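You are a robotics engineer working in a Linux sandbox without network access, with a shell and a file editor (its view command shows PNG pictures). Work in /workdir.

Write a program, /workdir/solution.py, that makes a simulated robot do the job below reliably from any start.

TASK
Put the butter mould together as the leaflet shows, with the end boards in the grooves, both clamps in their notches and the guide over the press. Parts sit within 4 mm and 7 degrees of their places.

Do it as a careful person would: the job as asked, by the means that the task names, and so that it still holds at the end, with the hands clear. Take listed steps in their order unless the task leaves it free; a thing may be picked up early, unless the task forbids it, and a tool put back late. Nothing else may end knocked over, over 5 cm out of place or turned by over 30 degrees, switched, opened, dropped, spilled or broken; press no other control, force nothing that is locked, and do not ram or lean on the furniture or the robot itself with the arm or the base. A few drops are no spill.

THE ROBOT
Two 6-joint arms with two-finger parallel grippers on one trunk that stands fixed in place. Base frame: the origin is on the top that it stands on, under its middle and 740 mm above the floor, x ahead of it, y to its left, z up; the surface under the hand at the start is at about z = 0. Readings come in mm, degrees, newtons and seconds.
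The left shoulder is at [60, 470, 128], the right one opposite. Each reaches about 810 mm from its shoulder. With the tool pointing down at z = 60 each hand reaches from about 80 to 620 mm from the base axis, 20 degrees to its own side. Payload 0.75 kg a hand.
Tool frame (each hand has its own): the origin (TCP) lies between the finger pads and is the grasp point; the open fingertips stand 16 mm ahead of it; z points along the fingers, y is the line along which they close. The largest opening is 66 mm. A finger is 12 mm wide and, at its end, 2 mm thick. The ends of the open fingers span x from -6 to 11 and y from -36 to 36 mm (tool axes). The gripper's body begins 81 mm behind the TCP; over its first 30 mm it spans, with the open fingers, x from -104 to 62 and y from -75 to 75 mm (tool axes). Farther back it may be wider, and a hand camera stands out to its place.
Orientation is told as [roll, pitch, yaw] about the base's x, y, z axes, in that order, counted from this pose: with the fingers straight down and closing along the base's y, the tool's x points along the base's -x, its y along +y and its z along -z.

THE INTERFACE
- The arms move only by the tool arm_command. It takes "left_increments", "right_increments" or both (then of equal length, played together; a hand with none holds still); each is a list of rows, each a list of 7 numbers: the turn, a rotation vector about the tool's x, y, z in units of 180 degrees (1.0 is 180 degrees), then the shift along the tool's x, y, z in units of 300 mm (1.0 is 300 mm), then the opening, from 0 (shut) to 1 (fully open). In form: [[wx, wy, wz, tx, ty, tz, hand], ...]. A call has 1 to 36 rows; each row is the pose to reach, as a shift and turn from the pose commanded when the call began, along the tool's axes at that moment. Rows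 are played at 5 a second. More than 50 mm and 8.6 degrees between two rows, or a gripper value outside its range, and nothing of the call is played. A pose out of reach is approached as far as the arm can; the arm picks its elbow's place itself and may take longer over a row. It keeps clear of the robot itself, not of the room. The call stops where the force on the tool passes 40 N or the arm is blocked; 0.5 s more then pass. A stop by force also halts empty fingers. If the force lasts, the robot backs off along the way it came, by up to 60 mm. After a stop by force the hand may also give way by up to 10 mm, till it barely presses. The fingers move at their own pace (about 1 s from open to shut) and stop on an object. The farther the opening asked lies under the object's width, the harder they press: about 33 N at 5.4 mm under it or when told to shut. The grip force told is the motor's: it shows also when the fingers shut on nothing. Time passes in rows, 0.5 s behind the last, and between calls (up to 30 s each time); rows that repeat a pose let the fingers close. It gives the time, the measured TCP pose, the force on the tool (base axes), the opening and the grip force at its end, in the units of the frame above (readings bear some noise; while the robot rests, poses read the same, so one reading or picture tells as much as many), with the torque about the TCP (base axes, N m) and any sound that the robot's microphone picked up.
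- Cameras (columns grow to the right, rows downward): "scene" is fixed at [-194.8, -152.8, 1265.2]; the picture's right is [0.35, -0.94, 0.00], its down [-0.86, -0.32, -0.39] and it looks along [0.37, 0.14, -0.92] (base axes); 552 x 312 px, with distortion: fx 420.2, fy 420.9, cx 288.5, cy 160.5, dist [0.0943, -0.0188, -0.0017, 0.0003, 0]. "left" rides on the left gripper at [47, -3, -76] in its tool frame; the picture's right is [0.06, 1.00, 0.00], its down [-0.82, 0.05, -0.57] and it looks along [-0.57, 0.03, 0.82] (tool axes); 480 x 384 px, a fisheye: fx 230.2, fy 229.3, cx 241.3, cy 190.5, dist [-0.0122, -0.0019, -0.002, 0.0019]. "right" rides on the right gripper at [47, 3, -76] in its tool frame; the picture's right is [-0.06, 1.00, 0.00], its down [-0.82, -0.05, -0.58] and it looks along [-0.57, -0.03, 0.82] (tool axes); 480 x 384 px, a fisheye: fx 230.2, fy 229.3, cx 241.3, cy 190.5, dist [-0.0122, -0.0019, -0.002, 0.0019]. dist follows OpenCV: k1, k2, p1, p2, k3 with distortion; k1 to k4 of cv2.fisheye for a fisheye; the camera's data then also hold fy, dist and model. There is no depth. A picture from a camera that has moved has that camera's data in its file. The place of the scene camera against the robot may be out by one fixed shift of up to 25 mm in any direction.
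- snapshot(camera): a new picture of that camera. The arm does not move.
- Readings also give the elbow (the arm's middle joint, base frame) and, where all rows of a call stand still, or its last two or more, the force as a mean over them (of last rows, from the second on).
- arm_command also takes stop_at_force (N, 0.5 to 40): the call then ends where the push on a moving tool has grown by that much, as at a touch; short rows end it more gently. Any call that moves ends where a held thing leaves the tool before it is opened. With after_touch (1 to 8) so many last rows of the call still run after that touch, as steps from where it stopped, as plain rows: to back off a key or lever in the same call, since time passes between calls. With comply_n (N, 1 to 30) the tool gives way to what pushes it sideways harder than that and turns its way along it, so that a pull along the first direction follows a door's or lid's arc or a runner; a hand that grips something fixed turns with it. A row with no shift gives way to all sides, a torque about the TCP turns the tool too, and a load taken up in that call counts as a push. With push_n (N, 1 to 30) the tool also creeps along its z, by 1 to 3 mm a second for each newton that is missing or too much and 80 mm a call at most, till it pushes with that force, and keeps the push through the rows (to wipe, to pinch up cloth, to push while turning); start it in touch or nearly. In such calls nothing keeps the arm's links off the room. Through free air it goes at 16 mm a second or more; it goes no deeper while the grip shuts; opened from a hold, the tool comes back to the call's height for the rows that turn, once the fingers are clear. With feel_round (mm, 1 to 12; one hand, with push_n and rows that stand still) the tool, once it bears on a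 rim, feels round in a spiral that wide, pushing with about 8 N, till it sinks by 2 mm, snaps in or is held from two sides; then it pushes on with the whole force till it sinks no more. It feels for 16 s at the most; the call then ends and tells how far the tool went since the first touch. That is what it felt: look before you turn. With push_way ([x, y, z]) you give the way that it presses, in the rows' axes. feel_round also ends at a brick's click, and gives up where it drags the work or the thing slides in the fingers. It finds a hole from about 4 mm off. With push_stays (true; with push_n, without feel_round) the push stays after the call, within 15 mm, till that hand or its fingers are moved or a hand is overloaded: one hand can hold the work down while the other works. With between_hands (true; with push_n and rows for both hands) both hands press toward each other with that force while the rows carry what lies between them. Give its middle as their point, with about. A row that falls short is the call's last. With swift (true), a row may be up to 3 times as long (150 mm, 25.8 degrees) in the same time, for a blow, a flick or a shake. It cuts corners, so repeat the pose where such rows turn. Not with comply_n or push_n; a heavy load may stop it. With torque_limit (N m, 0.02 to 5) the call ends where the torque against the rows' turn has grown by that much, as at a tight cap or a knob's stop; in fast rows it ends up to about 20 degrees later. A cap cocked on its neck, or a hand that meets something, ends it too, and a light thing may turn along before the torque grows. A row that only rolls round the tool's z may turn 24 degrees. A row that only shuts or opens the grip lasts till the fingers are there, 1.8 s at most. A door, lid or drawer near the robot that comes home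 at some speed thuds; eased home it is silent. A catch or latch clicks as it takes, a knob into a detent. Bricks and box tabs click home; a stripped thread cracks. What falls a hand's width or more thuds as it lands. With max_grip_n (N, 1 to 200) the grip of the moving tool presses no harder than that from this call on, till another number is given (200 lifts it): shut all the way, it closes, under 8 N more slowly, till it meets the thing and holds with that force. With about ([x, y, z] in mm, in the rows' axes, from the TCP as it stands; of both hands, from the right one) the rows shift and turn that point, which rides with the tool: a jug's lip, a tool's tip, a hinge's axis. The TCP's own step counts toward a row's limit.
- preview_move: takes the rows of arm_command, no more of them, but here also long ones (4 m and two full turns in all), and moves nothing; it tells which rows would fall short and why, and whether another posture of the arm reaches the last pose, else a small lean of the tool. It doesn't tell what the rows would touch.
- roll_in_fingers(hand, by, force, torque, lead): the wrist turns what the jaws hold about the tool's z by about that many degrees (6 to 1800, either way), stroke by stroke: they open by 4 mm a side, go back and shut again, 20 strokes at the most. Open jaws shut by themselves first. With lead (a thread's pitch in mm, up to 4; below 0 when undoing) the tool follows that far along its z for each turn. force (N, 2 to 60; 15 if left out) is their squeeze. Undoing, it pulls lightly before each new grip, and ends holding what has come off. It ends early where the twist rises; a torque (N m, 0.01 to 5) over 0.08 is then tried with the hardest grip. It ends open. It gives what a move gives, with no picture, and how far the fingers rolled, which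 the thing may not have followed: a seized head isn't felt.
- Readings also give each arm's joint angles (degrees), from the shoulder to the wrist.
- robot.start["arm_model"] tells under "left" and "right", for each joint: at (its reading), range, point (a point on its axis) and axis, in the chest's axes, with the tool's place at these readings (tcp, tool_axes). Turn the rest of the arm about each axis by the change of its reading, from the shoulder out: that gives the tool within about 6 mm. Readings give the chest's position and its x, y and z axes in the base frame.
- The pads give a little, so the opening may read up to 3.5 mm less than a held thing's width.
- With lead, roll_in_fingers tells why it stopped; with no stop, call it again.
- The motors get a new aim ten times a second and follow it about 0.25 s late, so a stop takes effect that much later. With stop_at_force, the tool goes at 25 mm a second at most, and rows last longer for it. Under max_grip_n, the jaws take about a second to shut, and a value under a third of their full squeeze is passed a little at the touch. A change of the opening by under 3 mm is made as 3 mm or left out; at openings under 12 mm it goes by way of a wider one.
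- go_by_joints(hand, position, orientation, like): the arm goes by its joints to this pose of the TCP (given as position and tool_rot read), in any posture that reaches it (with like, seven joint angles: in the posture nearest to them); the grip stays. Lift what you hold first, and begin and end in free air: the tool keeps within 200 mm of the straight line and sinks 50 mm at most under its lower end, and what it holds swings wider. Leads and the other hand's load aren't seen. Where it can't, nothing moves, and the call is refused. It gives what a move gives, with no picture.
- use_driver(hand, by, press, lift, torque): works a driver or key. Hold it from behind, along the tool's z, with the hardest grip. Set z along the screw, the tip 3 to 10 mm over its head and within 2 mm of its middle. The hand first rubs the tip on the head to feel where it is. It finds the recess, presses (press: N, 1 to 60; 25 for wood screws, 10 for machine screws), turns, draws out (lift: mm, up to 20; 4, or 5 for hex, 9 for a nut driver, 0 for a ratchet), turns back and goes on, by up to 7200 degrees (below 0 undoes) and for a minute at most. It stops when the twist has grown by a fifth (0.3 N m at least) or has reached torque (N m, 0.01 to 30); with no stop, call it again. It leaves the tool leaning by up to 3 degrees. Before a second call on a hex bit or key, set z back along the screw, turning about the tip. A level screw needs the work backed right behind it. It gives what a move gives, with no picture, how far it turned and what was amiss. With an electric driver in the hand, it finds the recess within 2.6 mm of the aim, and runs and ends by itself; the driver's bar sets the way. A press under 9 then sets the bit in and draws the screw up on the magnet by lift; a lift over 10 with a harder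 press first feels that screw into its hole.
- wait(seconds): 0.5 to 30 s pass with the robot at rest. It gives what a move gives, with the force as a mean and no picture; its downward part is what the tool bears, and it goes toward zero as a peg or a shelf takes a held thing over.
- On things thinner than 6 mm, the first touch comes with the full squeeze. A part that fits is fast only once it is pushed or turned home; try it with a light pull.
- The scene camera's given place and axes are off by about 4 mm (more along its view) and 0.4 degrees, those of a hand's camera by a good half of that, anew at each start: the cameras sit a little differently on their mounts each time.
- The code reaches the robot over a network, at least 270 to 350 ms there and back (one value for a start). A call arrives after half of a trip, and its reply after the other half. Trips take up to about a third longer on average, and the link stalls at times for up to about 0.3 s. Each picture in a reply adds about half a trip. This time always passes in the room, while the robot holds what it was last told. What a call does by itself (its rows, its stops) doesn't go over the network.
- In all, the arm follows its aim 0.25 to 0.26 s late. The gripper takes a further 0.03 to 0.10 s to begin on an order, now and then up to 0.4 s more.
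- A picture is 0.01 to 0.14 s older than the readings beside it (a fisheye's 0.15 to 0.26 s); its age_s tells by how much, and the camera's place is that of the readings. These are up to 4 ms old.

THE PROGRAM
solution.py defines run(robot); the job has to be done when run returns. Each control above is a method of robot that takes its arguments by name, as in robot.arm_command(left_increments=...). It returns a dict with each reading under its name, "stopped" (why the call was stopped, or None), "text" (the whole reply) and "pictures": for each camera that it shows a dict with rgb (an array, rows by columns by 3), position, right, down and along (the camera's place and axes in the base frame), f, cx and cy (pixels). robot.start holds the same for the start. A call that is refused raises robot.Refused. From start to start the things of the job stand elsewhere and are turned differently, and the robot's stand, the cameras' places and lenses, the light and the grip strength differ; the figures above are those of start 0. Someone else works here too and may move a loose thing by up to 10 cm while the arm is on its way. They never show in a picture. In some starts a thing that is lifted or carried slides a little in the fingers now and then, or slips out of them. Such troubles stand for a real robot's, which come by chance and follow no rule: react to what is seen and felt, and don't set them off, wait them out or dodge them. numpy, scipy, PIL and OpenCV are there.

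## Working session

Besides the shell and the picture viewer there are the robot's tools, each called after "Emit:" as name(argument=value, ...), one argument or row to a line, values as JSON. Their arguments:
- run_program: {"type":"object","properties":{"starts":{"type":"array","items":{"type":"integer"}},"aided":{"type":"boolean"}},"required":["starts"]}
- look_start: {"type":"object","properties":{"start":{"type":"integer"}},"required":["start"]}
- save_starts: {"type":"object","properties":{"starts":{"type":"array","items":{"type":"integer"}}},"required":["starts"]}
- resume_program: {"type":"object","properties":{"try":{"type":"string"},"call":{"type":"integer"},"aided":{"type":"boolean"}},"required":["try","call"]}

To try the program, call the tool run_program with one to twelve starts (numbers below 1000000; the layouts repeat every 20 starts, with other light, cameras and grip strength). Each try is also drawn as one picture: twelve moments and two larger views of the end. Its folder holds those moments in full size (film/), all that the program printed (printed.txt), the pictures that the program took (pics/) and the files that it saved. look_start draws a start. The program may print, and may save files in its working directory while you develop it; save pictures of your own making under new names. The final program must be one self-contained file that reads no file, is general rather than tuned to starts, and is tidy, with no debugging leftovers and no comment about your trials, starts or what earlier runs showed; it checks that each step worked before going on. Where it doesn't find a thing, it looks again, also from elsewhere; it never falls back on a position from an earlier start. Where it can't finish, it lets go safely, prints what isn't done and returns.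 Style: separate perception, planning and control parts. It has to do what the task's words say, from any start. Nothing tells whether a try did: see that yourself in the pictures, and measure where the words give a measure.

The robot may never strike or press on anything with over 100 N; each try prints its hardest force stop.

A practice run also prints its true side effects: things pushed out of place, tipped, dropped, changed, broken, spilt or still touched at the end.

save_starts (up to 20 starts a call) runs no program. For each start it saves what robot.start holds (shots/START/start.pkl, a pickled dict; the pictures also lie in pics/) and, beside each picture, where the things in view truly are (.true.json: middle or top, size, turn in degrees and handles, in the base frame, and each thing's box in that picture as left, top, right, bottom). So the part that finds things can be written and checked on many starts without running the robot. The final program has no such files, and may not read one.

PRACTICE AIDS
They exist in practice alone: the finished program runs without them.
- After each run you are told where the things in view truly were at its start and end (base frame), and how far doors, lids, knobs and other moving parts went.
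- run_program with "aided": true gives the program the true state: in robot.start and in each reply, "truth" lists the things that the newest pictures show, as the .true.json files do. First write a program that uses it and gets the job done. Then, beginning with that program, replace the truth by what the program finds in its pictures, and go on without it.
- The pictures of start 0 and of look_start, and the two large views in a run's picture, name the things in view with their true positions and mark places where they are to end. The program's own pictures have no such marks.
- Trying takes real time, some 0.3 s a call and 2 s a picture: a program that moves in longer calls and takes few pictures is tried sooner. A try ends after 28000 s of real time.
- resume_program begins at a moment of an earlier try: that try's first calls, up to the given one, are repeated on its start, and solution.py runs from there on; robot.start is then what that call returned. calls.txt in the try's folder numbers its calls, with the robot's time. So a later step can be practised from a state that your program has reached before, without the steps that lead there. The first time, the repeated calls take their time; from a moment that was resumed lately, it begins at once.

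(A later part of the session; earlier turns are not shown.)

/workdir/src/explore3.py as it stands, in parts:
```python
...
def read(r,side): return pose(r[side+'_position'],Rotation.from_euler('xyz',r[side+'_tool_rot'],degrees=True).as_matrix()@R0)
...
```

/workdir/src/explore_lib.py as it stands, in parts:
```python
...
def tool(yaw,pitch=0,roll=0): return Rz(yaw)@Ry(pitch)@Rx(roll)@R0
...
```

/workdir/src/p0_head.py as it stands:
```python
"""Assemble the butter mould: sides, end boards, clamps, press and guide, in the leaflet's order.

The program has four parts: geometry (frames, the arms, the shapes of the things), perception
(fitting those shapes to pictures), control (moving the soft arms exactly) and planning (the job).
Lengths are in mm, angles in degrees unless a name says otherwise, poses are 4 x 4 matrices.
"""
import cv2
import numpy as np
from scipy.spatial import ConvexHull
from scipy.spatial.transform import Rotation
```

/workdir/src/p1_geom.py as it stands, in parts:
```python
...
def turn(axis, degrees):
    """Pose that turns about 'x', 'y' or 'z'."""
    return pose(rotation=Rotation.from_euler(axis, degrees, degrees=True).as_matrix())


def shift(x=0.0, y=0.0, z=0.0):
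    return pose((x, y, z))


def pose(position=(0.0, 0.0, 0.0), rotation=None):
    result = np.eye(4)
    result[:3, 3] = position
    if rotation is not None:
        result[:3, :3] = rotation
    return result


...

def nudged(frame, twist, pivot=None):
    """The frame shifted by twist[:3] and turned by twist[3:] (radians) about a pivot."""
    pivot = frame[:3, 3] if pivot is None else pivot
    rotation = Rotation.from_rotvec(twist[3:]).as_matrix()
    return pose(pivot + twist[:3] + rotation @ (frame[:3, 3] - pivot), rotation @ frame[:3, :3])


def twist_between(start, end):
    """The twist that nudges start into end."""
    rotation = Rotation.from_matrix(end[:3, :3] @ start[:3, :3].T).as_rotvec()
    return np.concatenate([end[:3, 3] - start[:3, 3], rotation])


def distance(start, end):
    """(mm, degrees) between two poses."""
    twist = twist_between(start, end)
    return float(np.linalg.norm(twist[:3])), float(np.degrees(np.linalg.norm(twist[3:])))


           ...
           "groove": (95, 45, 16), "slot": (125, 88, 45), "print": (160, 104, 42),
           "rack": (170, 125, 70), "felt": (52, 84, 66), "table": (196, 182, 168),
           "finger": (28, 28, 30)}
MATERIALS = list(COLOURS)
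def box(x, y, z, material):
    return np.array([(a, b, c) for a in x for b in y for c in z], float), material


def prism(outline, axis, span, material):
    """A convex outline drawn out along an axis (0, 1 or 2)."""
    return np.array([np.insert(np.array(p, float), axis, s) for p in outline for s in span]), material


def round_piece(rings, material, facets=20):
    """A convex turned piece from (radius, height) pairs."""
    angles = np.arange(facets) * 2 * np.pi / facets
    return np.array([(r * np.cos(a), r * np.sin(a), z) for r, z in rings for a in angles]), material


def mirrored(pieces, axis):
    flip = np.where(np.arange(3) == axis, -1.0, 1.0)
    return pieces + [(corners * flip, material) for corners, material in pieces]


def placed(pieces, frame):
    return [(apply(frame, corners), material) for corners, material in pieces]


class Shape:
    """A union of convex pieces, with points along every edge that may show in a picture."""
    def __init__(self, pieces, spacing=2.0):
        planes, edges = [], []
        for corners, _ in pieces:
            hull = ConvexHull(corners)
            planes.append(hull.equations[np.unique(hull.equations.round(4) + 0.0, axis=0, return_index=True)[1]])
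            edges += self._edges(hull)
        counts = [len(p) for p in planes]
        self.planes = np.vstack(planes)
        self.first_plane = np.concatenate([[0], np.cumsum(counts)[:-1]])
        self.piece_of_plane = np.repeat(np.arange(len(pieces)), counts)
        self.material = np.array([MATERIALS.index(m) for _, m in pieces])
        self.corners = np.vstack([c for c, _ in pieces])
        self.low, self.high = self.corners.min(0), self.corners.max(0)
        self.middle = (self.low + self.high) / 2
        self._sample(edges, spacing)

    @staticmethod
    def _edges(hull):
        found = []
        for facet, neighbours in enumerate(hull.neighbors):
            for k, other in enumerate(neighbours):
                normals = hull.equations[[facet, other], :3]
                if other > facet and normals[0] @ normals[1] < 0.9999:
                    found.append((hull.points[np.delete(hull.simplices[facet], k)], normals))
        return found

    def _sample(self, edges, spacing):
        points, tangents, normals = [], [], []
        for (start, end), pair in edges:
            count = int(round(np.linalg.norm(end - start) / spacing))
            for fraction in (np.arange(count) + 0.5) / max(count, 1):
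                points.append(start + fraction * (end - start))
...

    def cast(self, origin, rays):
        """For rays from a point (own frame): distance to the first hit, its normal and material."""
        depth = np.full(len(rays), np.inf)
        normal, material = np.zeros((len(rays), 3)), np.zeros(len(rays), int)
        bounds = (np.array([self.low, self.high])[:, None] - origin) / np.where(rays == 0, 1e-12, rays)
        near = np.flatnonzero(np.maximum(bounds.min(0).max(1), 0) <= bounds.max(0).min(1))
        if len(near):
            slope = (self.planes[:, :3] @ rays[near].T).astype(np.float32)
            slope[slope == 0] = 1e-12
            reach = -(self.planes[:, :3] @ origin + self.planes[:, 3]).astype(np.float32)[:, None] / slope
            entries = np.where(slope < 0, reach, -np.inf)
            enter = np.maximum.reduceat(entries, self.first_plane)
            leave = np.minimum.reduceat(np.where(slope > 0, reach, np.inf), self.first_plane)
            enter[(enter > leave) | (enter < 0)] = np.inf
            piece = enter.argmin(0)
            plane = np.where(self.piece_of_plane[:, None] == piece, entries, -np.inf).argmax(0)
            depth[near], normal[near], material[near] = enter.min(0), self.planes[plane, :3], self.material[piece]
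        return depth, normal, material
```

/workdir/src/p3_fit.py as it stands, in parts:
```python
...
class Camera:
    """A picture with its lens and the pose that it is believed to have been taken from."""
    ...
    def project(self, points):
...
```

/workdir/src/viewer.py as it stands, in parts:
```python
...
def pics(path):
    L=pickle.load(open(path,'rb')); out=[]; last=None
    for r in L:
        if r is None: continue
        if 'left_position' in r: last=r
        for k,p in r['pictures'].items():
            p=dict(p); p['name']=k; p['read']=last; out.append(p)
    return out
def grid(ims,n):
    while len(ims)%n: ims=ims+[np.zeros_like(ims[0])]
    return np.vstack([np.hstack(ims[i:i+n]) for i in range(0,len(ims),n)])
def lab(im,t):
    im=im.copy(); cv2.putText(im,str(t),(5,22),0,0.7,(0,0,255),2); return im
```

View /workdir/view/a.png

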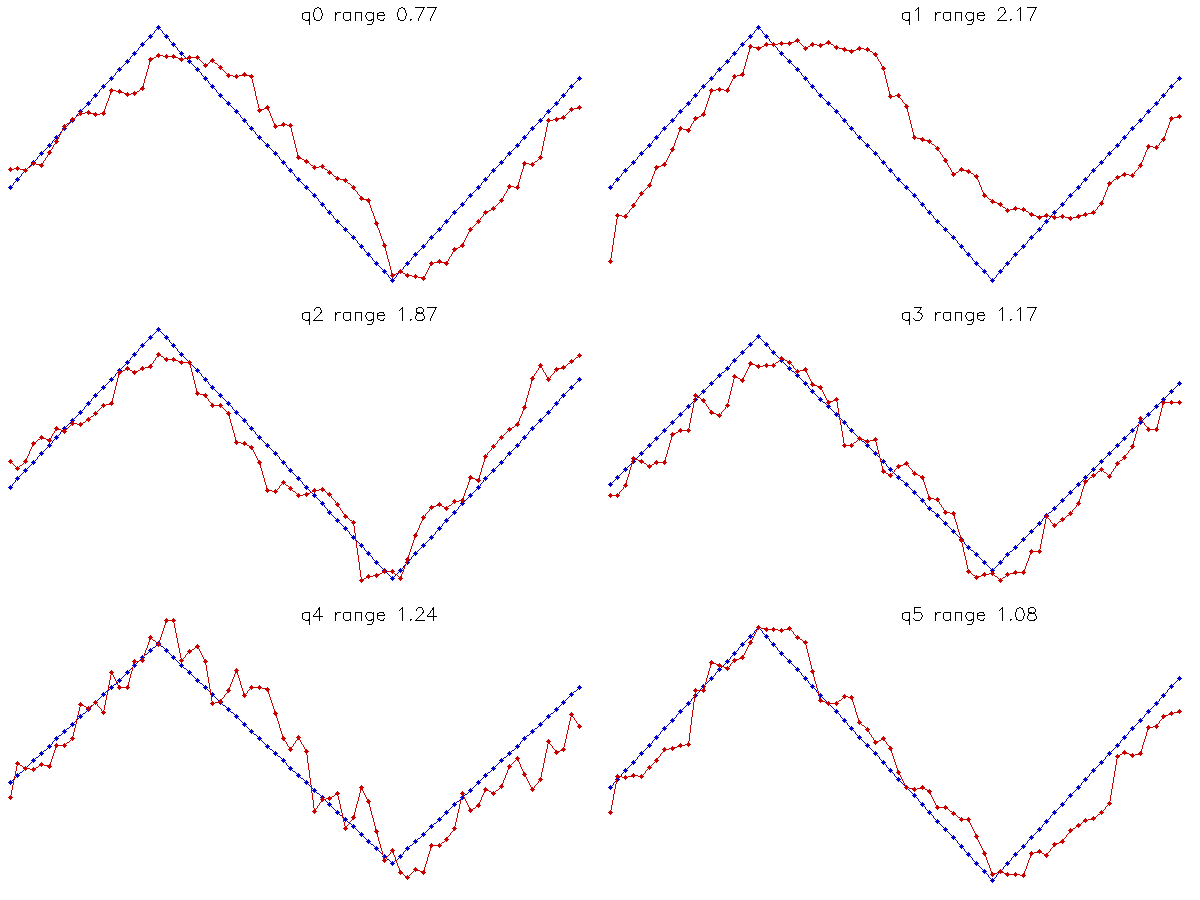

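View /workdir/view/b.png

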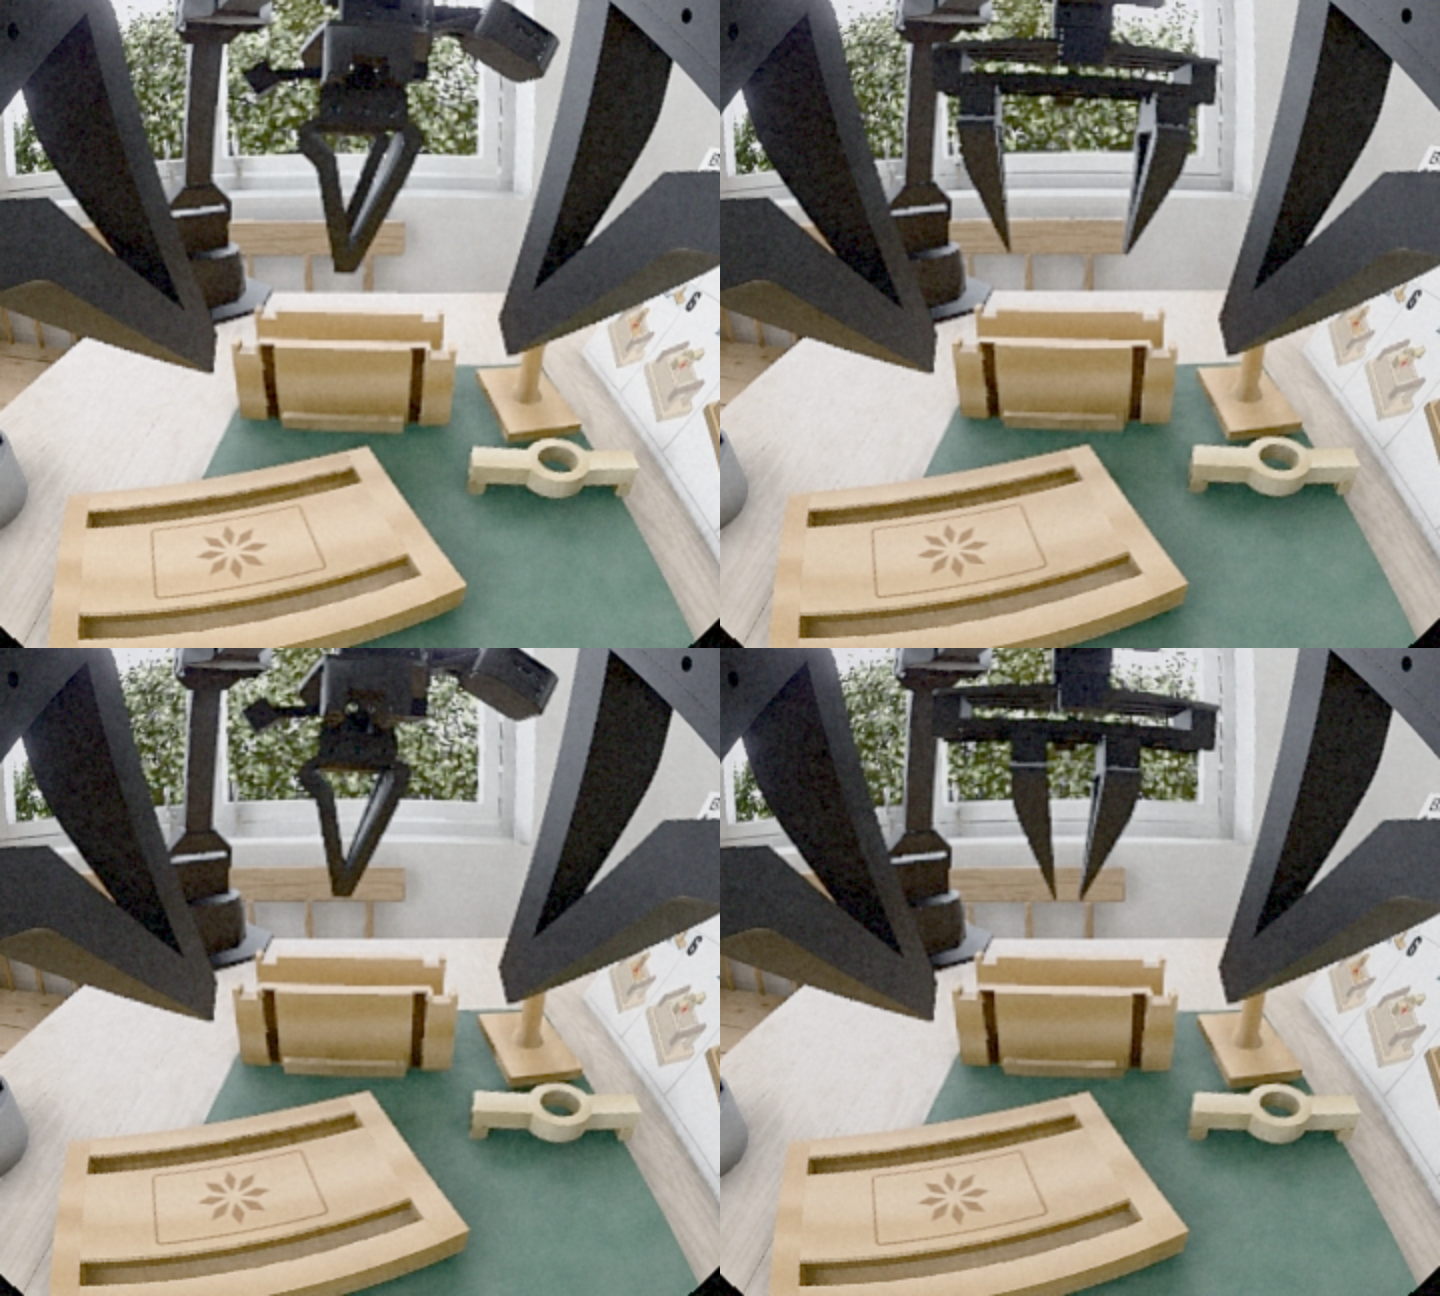

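```bash
cd /workdir; cat > src/fingerfit.py <<'E'
exec(open('src/fit0.py').read().split("if __name__")[0])
P4=pics('runs/004_start10/log.pkl')
Mm=pose([47,-3,-75.5],Rotation.from_matrix([[0.06,-0.817,-0.5735],[0.9982,0.0494,0.0343],[0,-0.5745,0.8185]]).as_matrix())
PP=[P4[0]]+P4[-4:]
def finger(w):
    a=[(x,y,16) for x in(-5.5,5.5) for y in(0,2)]+[(x,y,-46) for x in(-27,27) for y in(0,19)]
    b=[(x,y,z) for x in(-27,29) for y in(0,22) for z in(-46,-66)]
    return [np.array(p,float)+[0,w/2,0] for p in(a,b)]
ims=[]
for p in PP:
    w=p['read']['left_grip_width']; cam=Camera(p); cam.frame=Mm@shift(*[float(a) for a in sys.argv[1:4]])
    im=cv2.resize(np.ascontiguousarray(((p['rgb'][...,::-1]/255.)**.5*255).astype(np.uint8)),None,fx=1.5,fy=1.5)
    for sg in(1,-1):
        for pc in finger(w):
            pc=pc*[1,sg,1]; t=np.linspace(0,1,12)[:,None,None,None]
            pts=(pc[:,None]*t+pc[None]*(1-t)).reshape(-1,3)
            cv2.polylines(im,[cv2.convexHull(((cam.project(pts)+.5)*1.5).astype(np.int32))],True,(0,0,255),1)
    ims.append(im[150:])
cv2.imwrite('view/a.png',grid(ims[:4],2))
E
python3 src/fingerfit.py 0 0 0
```

```text
(no output)
```

View /workdir/view/a.png

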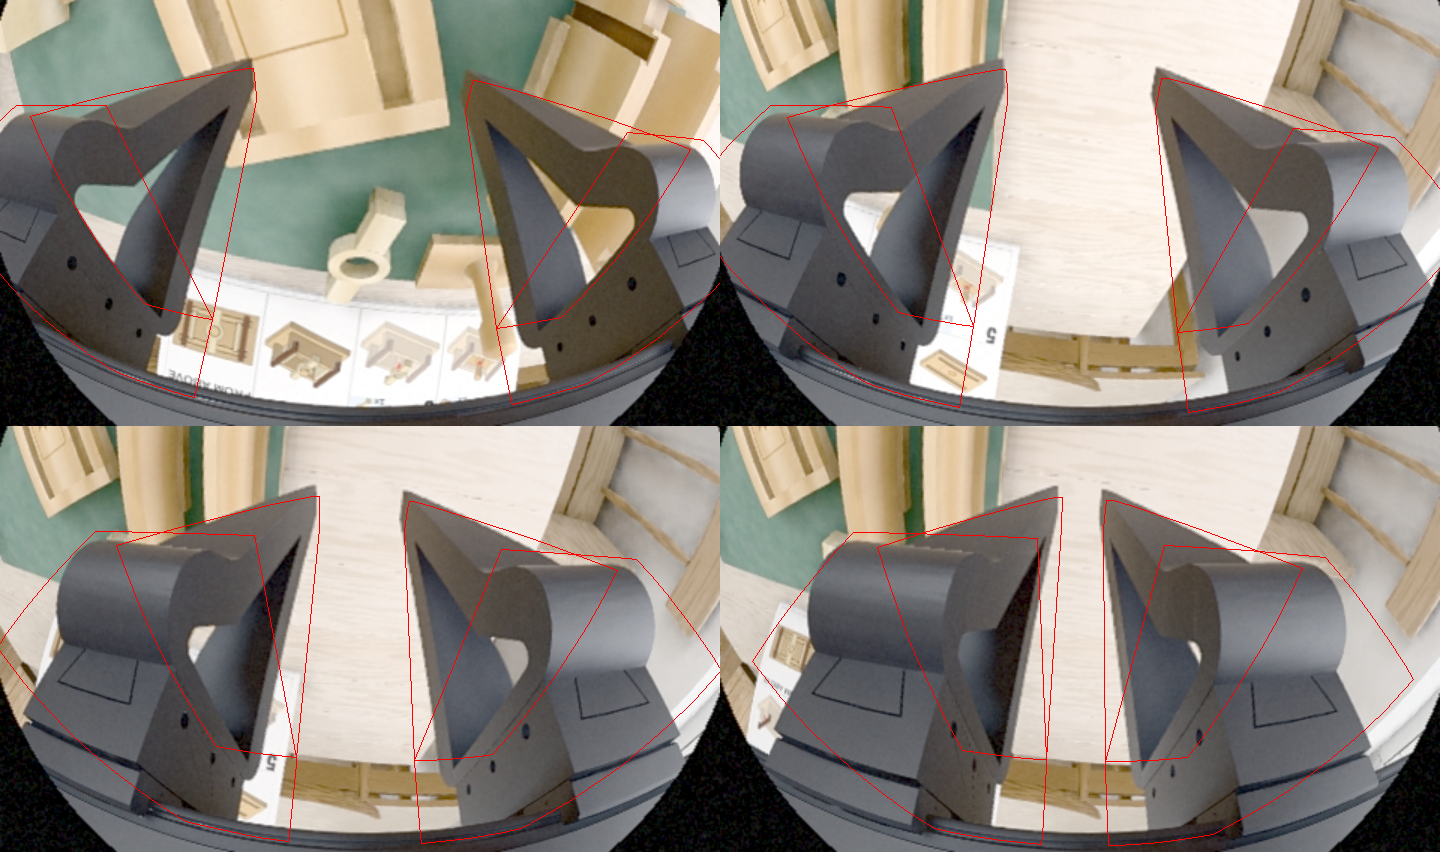

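```bash
cd /workdir
python3 - <<'E'
import cv2,numpy as np,sys
sys.path.insert(0,'src')
from viewer import *
ims=[lab(pickle.load(open(f'shots/{n}/start.pkl','rb'))['pictures']['scene']['rgb'][...,::-1],n) for n in range(20)]
print([i.shape[:2] for i in ims])
ims=[cv2.resize(i,(400,int(400*i.shape[0]/i.shape[1])),interpolation=cv2.INTER_AREA) for i in ims]
H=max(i.shape[0] for i in ims); ims=[np.vstack([i,np.zeros((H-i.shape[0],400,3),np.uint8)]) for i in ims]
cv2.imwrite('view/a.png',grid(ims,4))
import json
for n in range(20):
    T=json.load(open(f'shots/{n}/pics/000_scene.true.json'))['things']; d={t['name']:t for t in T}
    m=d['butter mould board']; a=np.radians(m['yaw']+90); R=np.array([[np.cos(a),np.sin(a)],[-np.sin(a),np.cos(a)]])
    f=lambda k:(np.round(R@(np.array(d[k]['centre'][:2])-m['centre'][:2])).astype(int).tolist(),d[k]['yaw']-m['yaw']-90) if k in d else None
    print(n,m['centre'][:2],m['yaw']+90,'base',d['butter mould base']['centre'][:2],f('butter mould base'),'leaf',f('butter mould leaflet'),'guide',f('press guide'),len(T))
E
```

```text
[(312, 552), (312, 552), (312, 552), (312, 552), (312, 552), (312, 552), (312, 552), (312, 552), (312, 552), (312, 552), (312, 552), (312, 552), (312, 552), (312, 552), (312, 552), (312, 552), (312, 552), (312, 552), (312, 552), (312, 552)]
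0 [320.0, 9.0] 0.0 base [219.0, -3.0] ([-101, -12], -10.0) leaf ([330, -89], -94.0) guide ([113, 83], 180.0) 11
1 [314.0, 9.0] 4.0 base [249.0, 5.0] ([-65, 1], -90.0) leaf ([309, -124], -95.0) guide ([92, -59], -109.0) 11
2 [306.0, -8.0] -6.0 base [218.0, 3.0] ([-89, 2], 41.0) leaf ([351, -66], -79.0) guide ([103, 4], 173.0) 11
3 [346.0, -7.0] -2.0 base [217.0, 11.0] ([-130, 13], 92.0) leaf ([307, 38], -94.0) guide ([93, 32], 45.0) 11
4 [342.0, 21.0] 0.0 base [196.0, 52.0] ([-146, 31], 150.0) leaf ([292, -46], -88.0) guide ([84, -22], 159.0) 11
5 [323.0, -28.0] 2.0 base [198.0, -65.0] ([-126, -33], 162.0) leaf ([342, -14], -105.0) guide ([96, 49], -164.0) 11
6 [345.0, -5.0] 0.0 base [199.0, -48.0] ([-146, -43], -176.0) leaf ([312, 96], -83.0) guide ([61, -57], -140.0) 11
7 [345.0, -5.0] 0.0 base [198.0, 8.0] ([-147, 13], -121.0) leaf ([295, 4], -91.0) guide ([86, -45], 156.0) 11
8 [342.0, -1.0] 2.0 base [239.0, 3.0] ([-103, 8], 7.0) leaf ([311, 55], -95.0) guide ([97, -21], 147.0) 11
9 [344.0, -4.0] -2.0 base [201.0, -13.0] ([-143, -14], -155.0) leaf ([317, 70], -89.0) guide ([89, 66], -137.0) 11
10 [338.0, -13.0] -2.0 base [233.0, -15.0] ([-105, -6], 24.0) leaf ([309, 90], -93.0) guide ([101, 73], 80.0) 11
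11 [346.0, -9.0] -1.0 base [195.0, -73.0] ([-150, -67], -9.0) leaf ([314, -6], -100.0) guide ([50, 8], -29.0) 11
12 [340.0, -52.0] 2.0 base [236.0, -74.0] ([-105, -18], -80.0) leaf ([312, 6], -83.0) guide ([84, 26], -109.0) 11
13 [235.0, 50.0] -2.0 base [170.0, 52.0] ([-65, 0], -90.0) leaf ([291, -73], -86.0) guide ([131, -5], 3.0) 11
14 [341.0, -21.0] 0.0 base [196.0, 13.0] ([-145, 34], 90.0) leaf ([280, -79], -91.0) guide ([53, 20], -173.0) 11
15 [345.0, -5.0] 0.0 base [227.0, 9.0] ([-118, 14], 7.0) leaf ([294, 33], -86.0) guide ([107, -34], 16.0) 11
16 [333.0, 40.0] -2.0 base [244.0, 50.0] ([-89, 7], 60.0) leaf ([331, -34], -98.0) guide ([73, 56], 179.0) 11
17 [343.0, -43.0] -1.0 base [278.0, -41.0] ([-65, 1], -90.0) leaf ([309, 74], -82.0) guide ([96, -47], 32.0) 11
18 [325.0, 81.0] -5.0 base [207.0, 116.0] ([-121, 25], -167.0) leaf ([312, -107], -85.0) guide ([85, 0], -4.0) 11
19 [345.0, -5.0] 0.0 base [199.0, -1.0] ([-146, 4], -51.0) leaf ([313, 41], -87.0) guide ([84, -100], -104.0) 11
```

View /workdir/view/a.png

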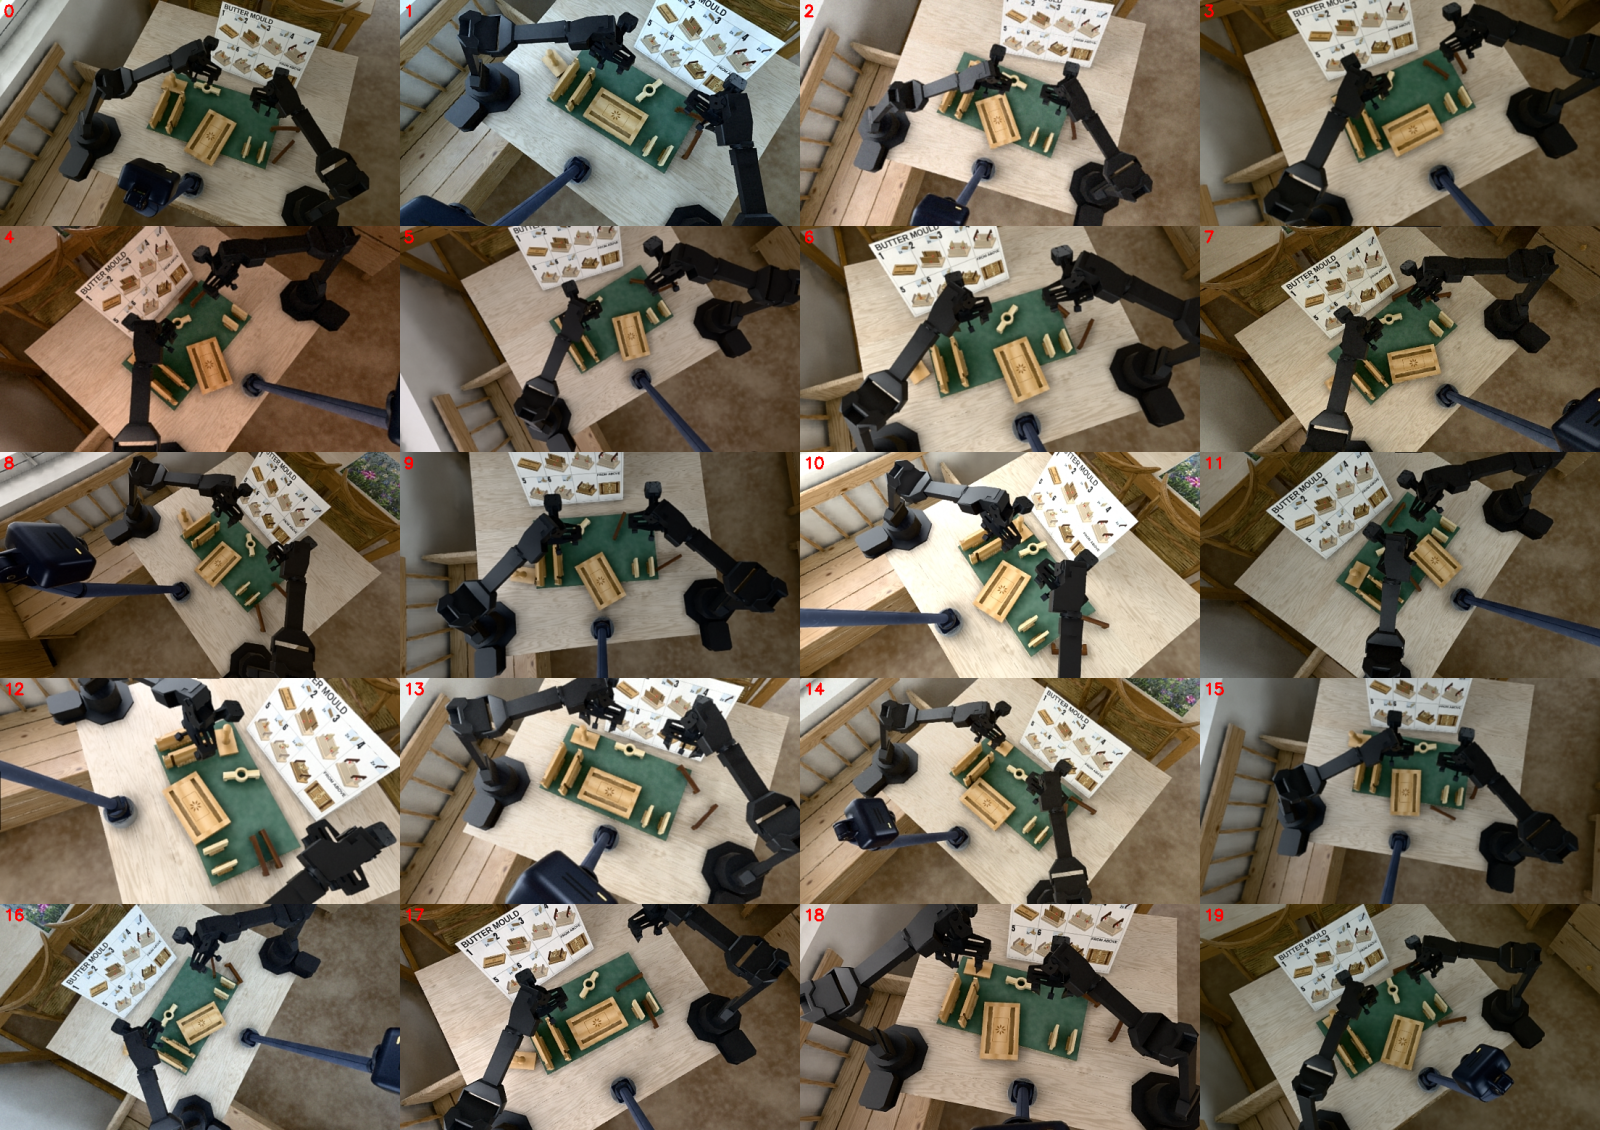

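```bash
cd /workdir; mkdir -p old; cp src/p1_geom.py src/p3_fit.py old/; python3 - <<'E'
s=open('src/p1_geom.py').read()
s=s.replace('''    return pose(rotation=Rotation.from_euler(axis, degrees, degrees=True).as_matrix())
''','''    first, second = {"x": (1, 2), "y": (2, 0), "z": (0, 1)}[axis]
    result = np.eye(4)
    result[first, first] = result[second, second] = math.cos(math.radians(degrees))
    result[second, first] = math.sin(math.radians(degrees))
    result[first, second] = -result[second, first]
    return result
''')
s=s.replace('''def nudged(frame, twist, pivot=None):
    """The frame shifted by twist[:3] and turned by twist[3:] (radians) about a pivot."""
    pivot = frame[:3, 3] if pivot is None else pivot
    rotation = Rotation.from_rotvec(twist[3:]).as_matrix()
''','''def motion(twist):
    """Pose that shifts by twist[:3] and turns by the rotation vector twist[3:] (radians)."""
    return pose(twist[:3], cv2.Rodrigues(np.array(twist[3:], float))[0])


def nudged(frame, twist, pivot=None):
    """The frame shifted by twist[:3] and turned by twist[3:] (radians) about a pivot."""
    pivot = frame[:3, 3] if pivot is None else pivot
    rotation = motion(twist)[:3, :3]
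''')
s=s.replace('''def distance(start, end):''','''def between(start, end, count):
    """Evenly spaced poses after start, up to end."""
    twist = twist_between(start, end)
    return [nudged(start, twist * k / count) for k in range(1, count + 1)]


def distance(start, end):''')
s=s.replace('''         "rack": (170, 125, 70), "felt": (52, 84, 66), "table": (196, 182, 168),
           "finger": (28, 28, 30)}''','''         "rack": (170, 125, 70), "felt": (52, 84, 66), "table": (196, 182, 168)}''')
s=s.replace('''        self._sample(edges, spacing)
''','''        self._sample(edges, spacing)
        self.skin = self._skin(pieces)

    @staticmethod
    def _skin(pieces, spacing=8.0):
        """Points all over the pieces' faces, about one in each cube of that size, and their corners."""
        points = []
        for corners, _ in pieces:
            for triangle in corners[ConvexHull(corners).simplices]:
                count = int(np.ptp(triangle, axis=0).max() / spacing * 1.5) + 1
                shares = [(i, j, count - i - j) for i in range(count + 1) for j in range(count + 1 - i)]
                points.append(np.array(shares) / count @ triangle)
        points = np.vstack(points)
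        corners = np.vstack([c for c, _ in pieces])
        return np.vstack([points[np.unique(np.round(points / spacing), axis=0, return_index=True)[1]],
                          corners[ConvexHull(corners).vertices]])
''')
s=s.replace('''    def cast(self, origin, rays):''','''    def gap(self, points, enough=30.0):
        """The least distance of the points (own frame) from the shape, below zero inside it."""
        points = points[((points > self.low - enough) & (points < self.high + enough)).all(1)]
        if not len(points):
            return enough
        outside = self.planes[:, :3] @ points.T + self.planes[:, 3:]
        return min(float(np.maximum.reduceat(outside, self.first_plane).min()), enough)

    def cast(self, origin, rays):''')
open('src/p1_geom.py','w').write(s)
h=open('src/p0_head.py').read().replace('import cv2\n','import math\n\nimport cv2\n'); open('src/p0_head.py','w').write(h)
E
cat > src/p2_parts.py <<'E'
# ======================================================================================
# Geometry: the mould's parts (origin under the middle, x along the length) and the mat
# ======================================================================================

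MAT_HALF, MAT_TOP = np.array([155.0, 270.0]), 11.0
BASE_TOP, SLOT_FLOOR, SLOT_Y = 24.0, 15.0, 42.0
SIDE_TOP, NOTCH_FLOOR, GROOVE_X, NOTCH_X = 74.0, 66.0, 60.0, 77.0
CLAMP_LEG, GUIDE_LEG = 20.0, 12.0
FOOT = 1.5                                         # bevelled lower edges show this much higher

SIDE_RACKS = [shift(-55, 165, MAT_TOP) @ turn("z", 180), shift(-55, 240, MAT_TOP)]
END_RACKS = [shift(-100, -170, MAT_TOP), shift(-100, -235, MAT_TOP)]


def mat_pieces():
    x, y = MAT_HALF
    pieces = [box((-x, x), (-y, y), (0, MAT_TOP - 1), "rack"),
              box((0.5 - x, x - 0.5), (0.5 - y, y - 0.5), (MAT_TOP - 1, MAT_TOP), "felt")]
    for rack in SIDE_RACKS:
        pieces += placed(mirrored([box((-50, 50), (7.5, 15.5), (0, 12), "rack")], 1), rack)
    for rack in END_RACKS:
        pieces += placed(mirrored([box((-25, 25), (5.5, 13.5), (0, 12), "rack")], 1), rack)
    return pieces


def base_pieces():
    end, inner, outer, upper = 90.8, SLOT_Y - 8.2, SLOT_Y + 8.2, (SLOT_FLOOR, BASE_TOP)
    pieces = [box((-108, 108), (-68, 68), (FOOT, SLOT_FLOOR), "wood"), box((-end, end), (-inner, inner), upper, "wood")]
    pieces += mirrored([box((-end, end), (outer, 68), upper, "wood"),
                        box((-end, end), (inner, outer), (SLOT_FLOOR - 1, SLOT_FLOOR + 0.02), "slot")], 1)
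    pieces += mirrored([box((end, 108), (-68, 68), upper, "wood")], 0)
    petal = [prism([(4, 0), (13, 3.4), (21.5, 0), (13, -3.4)], 2, (BASE_TOP - 1, BASE_TOP + 0.02), "print")]
    for angle in range(0, 360, 45):
        pieces += placed(petal, turn("z", angle))
    return pieces


def side_pieces():
    """The grooves are in the face toward +y."""
    thick, high = (-7, 7), (FOOT, SIDE_TOP)
    groove, notch = (GROOVE_X - 5.5, GROOVE_X + 5.5), (NOTCH_X - 7.5, NOTCH_X + 7.5)
    half = [box(groove, (-7, 2.5), high, "wood"), box(groove, (2, 2.52), (FOOT + 0.02, SIDE_TOP - 0.02), "groove"),
            box((groove[1], notch[0]), thick, high, "wood"), box(notch, thick, (FOOT, NOTCH_FLOOR), "wood"),
            box((notch[1], 90), thick, high, "wood")]
    return [box((-groove[0], groove[0]), thick, high, "wood")] + mirrored(half, 0)


def end_pieces():
    return [box((-39, 39), (-5, 5), (FOOT, 65), "pale")]


def clamp_pieces():
    leg = prism([(49.5, CLAMP_LEG), (63, CLAMP_LEG), (63, 0), (52.5, 0), (49.5, 5)], 1, (-7, 7), "dark")
    return [box((-63, 63), (-7, 7), (CLAMP_LEG, 38), "dark")] + mirrored([leg], 0)


def press_pieces():
    return [box((-54, 54), (-34, 34), (FOOT, 12), "wood"), round_piece([(14, 12), (9.5, 22)], "wood"),
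            round_piece([(9.5, 22), (9.5, 68)], "wood"),
            round_piece([(9.5, 66), (14, 72), (14, 94), (9, 99), (3, 100)], "wood")]


def guide_pieces():
    high, c, s = (GUIDE_LEG, 28), math.cos(math.radians(15)), math.sin(math.radians(15))
    sector = [prism([(15.5, 0), (24, 0), (24 * c, 24 * s), (15.5 * c, 15.5 * s)], 2, high, "pale")]
    ring = [piece for angle in range(0, 360, 15) for piece in placed(sector, turn("z", angle))]
    leg = prism([(50, GUIDE_LEG), (62, GUIDE_LEG), (62, 0), (53, 0), (50, 4)], 1, (-11, 11), "pale")
    return ring + mirrored([box((20, 62), (-11, 11), high, "pale"), leg], 0)


SHAPES = {"mat": Shape(mat_pieces(), 4.0), "base": Shape(base_pieces()), "side": Shape(side_pieces()),
          "end": Shape(end_pieces()), "clamp": Shape(clamp_pieces()), "press": Shape(press_pieces()),
          "guide": Shape(guide_pieces())}
NAMES = ["mat", "base", "side 1", "side 2", "end 1", "end 2", "clamp 1", "clamp 2", "press", "guide"]


def kind_of(name):
    return name.split()[0]


# ======================================================================================
# Geometry: the arms (six joints, from the shoulder to the wrist) and their grippers
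# ======================================================================================

SIDES = {"left": -1.0, "right": 1.0}
DOWN = turn("y", 180)                              # the tool's pose at zero roll, pitch and yaw
ELBOW_OFFSET, UPPER_ARM, FOREARM, HAND = 59.5, 300.0, 300.0, 199.8
FULL_OPENING, FINGERTIP = 66.0, 16.0


def shoulder(side):
    return np.array([60.0, -470.0 * SIDES[side], 128.0])


def tool_pose(side, joints):
    sign, q = SIDES[side], joints
    return (pose(shoulder(side)) @ turn("z", sign * q[0]) @ turn("y", q[1]) @ shift(ELBOW_OFFSET, 0, UPPER_ARM)
            @ turn("y", q[2]) @ shift(z=FOREARM) @ turn("z", sign * q[3]) @ turn("y", q[4])
            @ turn("z", sign * q[5]) @ shift(z=HAND))


def joint_angles(side, tool):
    """The joints for a tool pose, elbow up; out of reach they give the stretched arm."""
    sign, upper = SIDES[side], math.hypot(ELBOW_OFFSET, UPPER_ARM)
    wrist = tool[:3, 3] - HAND * tool[:3, 2] - shoulder(side)
    swing = math.degrees(math.atan2(wrist[1], wrist[0]))
    bend = math.acos(max(-1.0, min(1.0, (wrist @ wrist - upper ** 2 - FOREARM ** 2) / (2 * upper * FOREARM))))
    offset = math.atan2(ELBOW_OFFSET, UPPER_ARM)
    raised = (math.atan2(math.hypot(wrist[0], wrist[1]), wrist[2]) - offset
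              - math.atan2(FOREARM * math.sin(bend), upper + FOREARM * math.cos(bend)))
    rest = (turn("z", swing) @ turn("y", math.degrees(raised + bend + offset)))[:3, :3].T @ tool[:3, :3]
    return np.degrees([sign * math.radians(swing), raised, bend + offset, sign * math.atan2(rest[1, 2], rest[0, 2]),
                       math.acos(max(-1.0, min(1.0, rest[2, 2]))), sign * math.atan2(rest[2, 1], -rest[2, 0])])


def slack(joints):
    """How far the joints are from the limits that the program keeps to; below zero beyond them."""
    low, high = np.array([-40, -80, 20, -130, 12, -170]), np.array([110, 68, 150, 130, 123, 170])
    return float(min((joints - low).min(), (high - joints).min()))


FINGER_PIECES = [(np.array([(x, y, FINGERTIP) for x in (-6, 7) for y in (0, 2)]
                           + [(x, y, -46) for x in (-27, 27) for y in (5, 20)], float), "dark"),
                 box((-27, 28), (5, 24), (-81, -46), "dark")]
FINGER = Shape(FINGER_PIECES, 20.0)
PALM = Shape([box((-64, 64), (-77, 77), (-150, -81), "dark"), box((-120, -64), (-30, 30), (-150, -81), "dark")], 50.0)


def finger_points(opening, points=FINGER.skin):
    """Points of both fingers in the tool's frame."""
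    one = points + (0, opening / 2, 0)
    return one, one * (1, -1, 1)


E
python3 - <<'E'
import time
t=time.time()
for f in('p0_head','p1_geom','p2_parts'): exec(open(f'/workdir/src/{f}.py').read())
print(time.time()-t,{k:len(s.skin) for k,s in SHAPES.items()},len(FINGER.skin),len(PALM.skin))
q=np.array([53.6,27.9,43.8,0,109.2,53.2]); T=tool_pose('left',q); print(T.round(2),joint_angles('left',T))
E
```

```text
0.8970186710357666 {'mat': 5736, 'base': 1579, 'side': 574, 'end': 242, 'clamp': 217, 'press': 549, 'guide': 256} 201 1596
[[-1.0000e+00  1.0000e-02 -1.0000e-02  3.4167e+02]
 [ 1.0000e-02  1.0000e+00  1.0000e-02  8.7960e+01]
 [ 1.0000e-02  1.0000e-02 -1.0000e+00  2.5971e+02]
 [ 0.0000e+00  0.0000e+00  0.0000e+00  1.0000e+00]] [5.36000000e+01 2.79000000e+01 4.38000000e+01 2.57792633e-15
 1.09200000e+02 5.32000000e+01]
```

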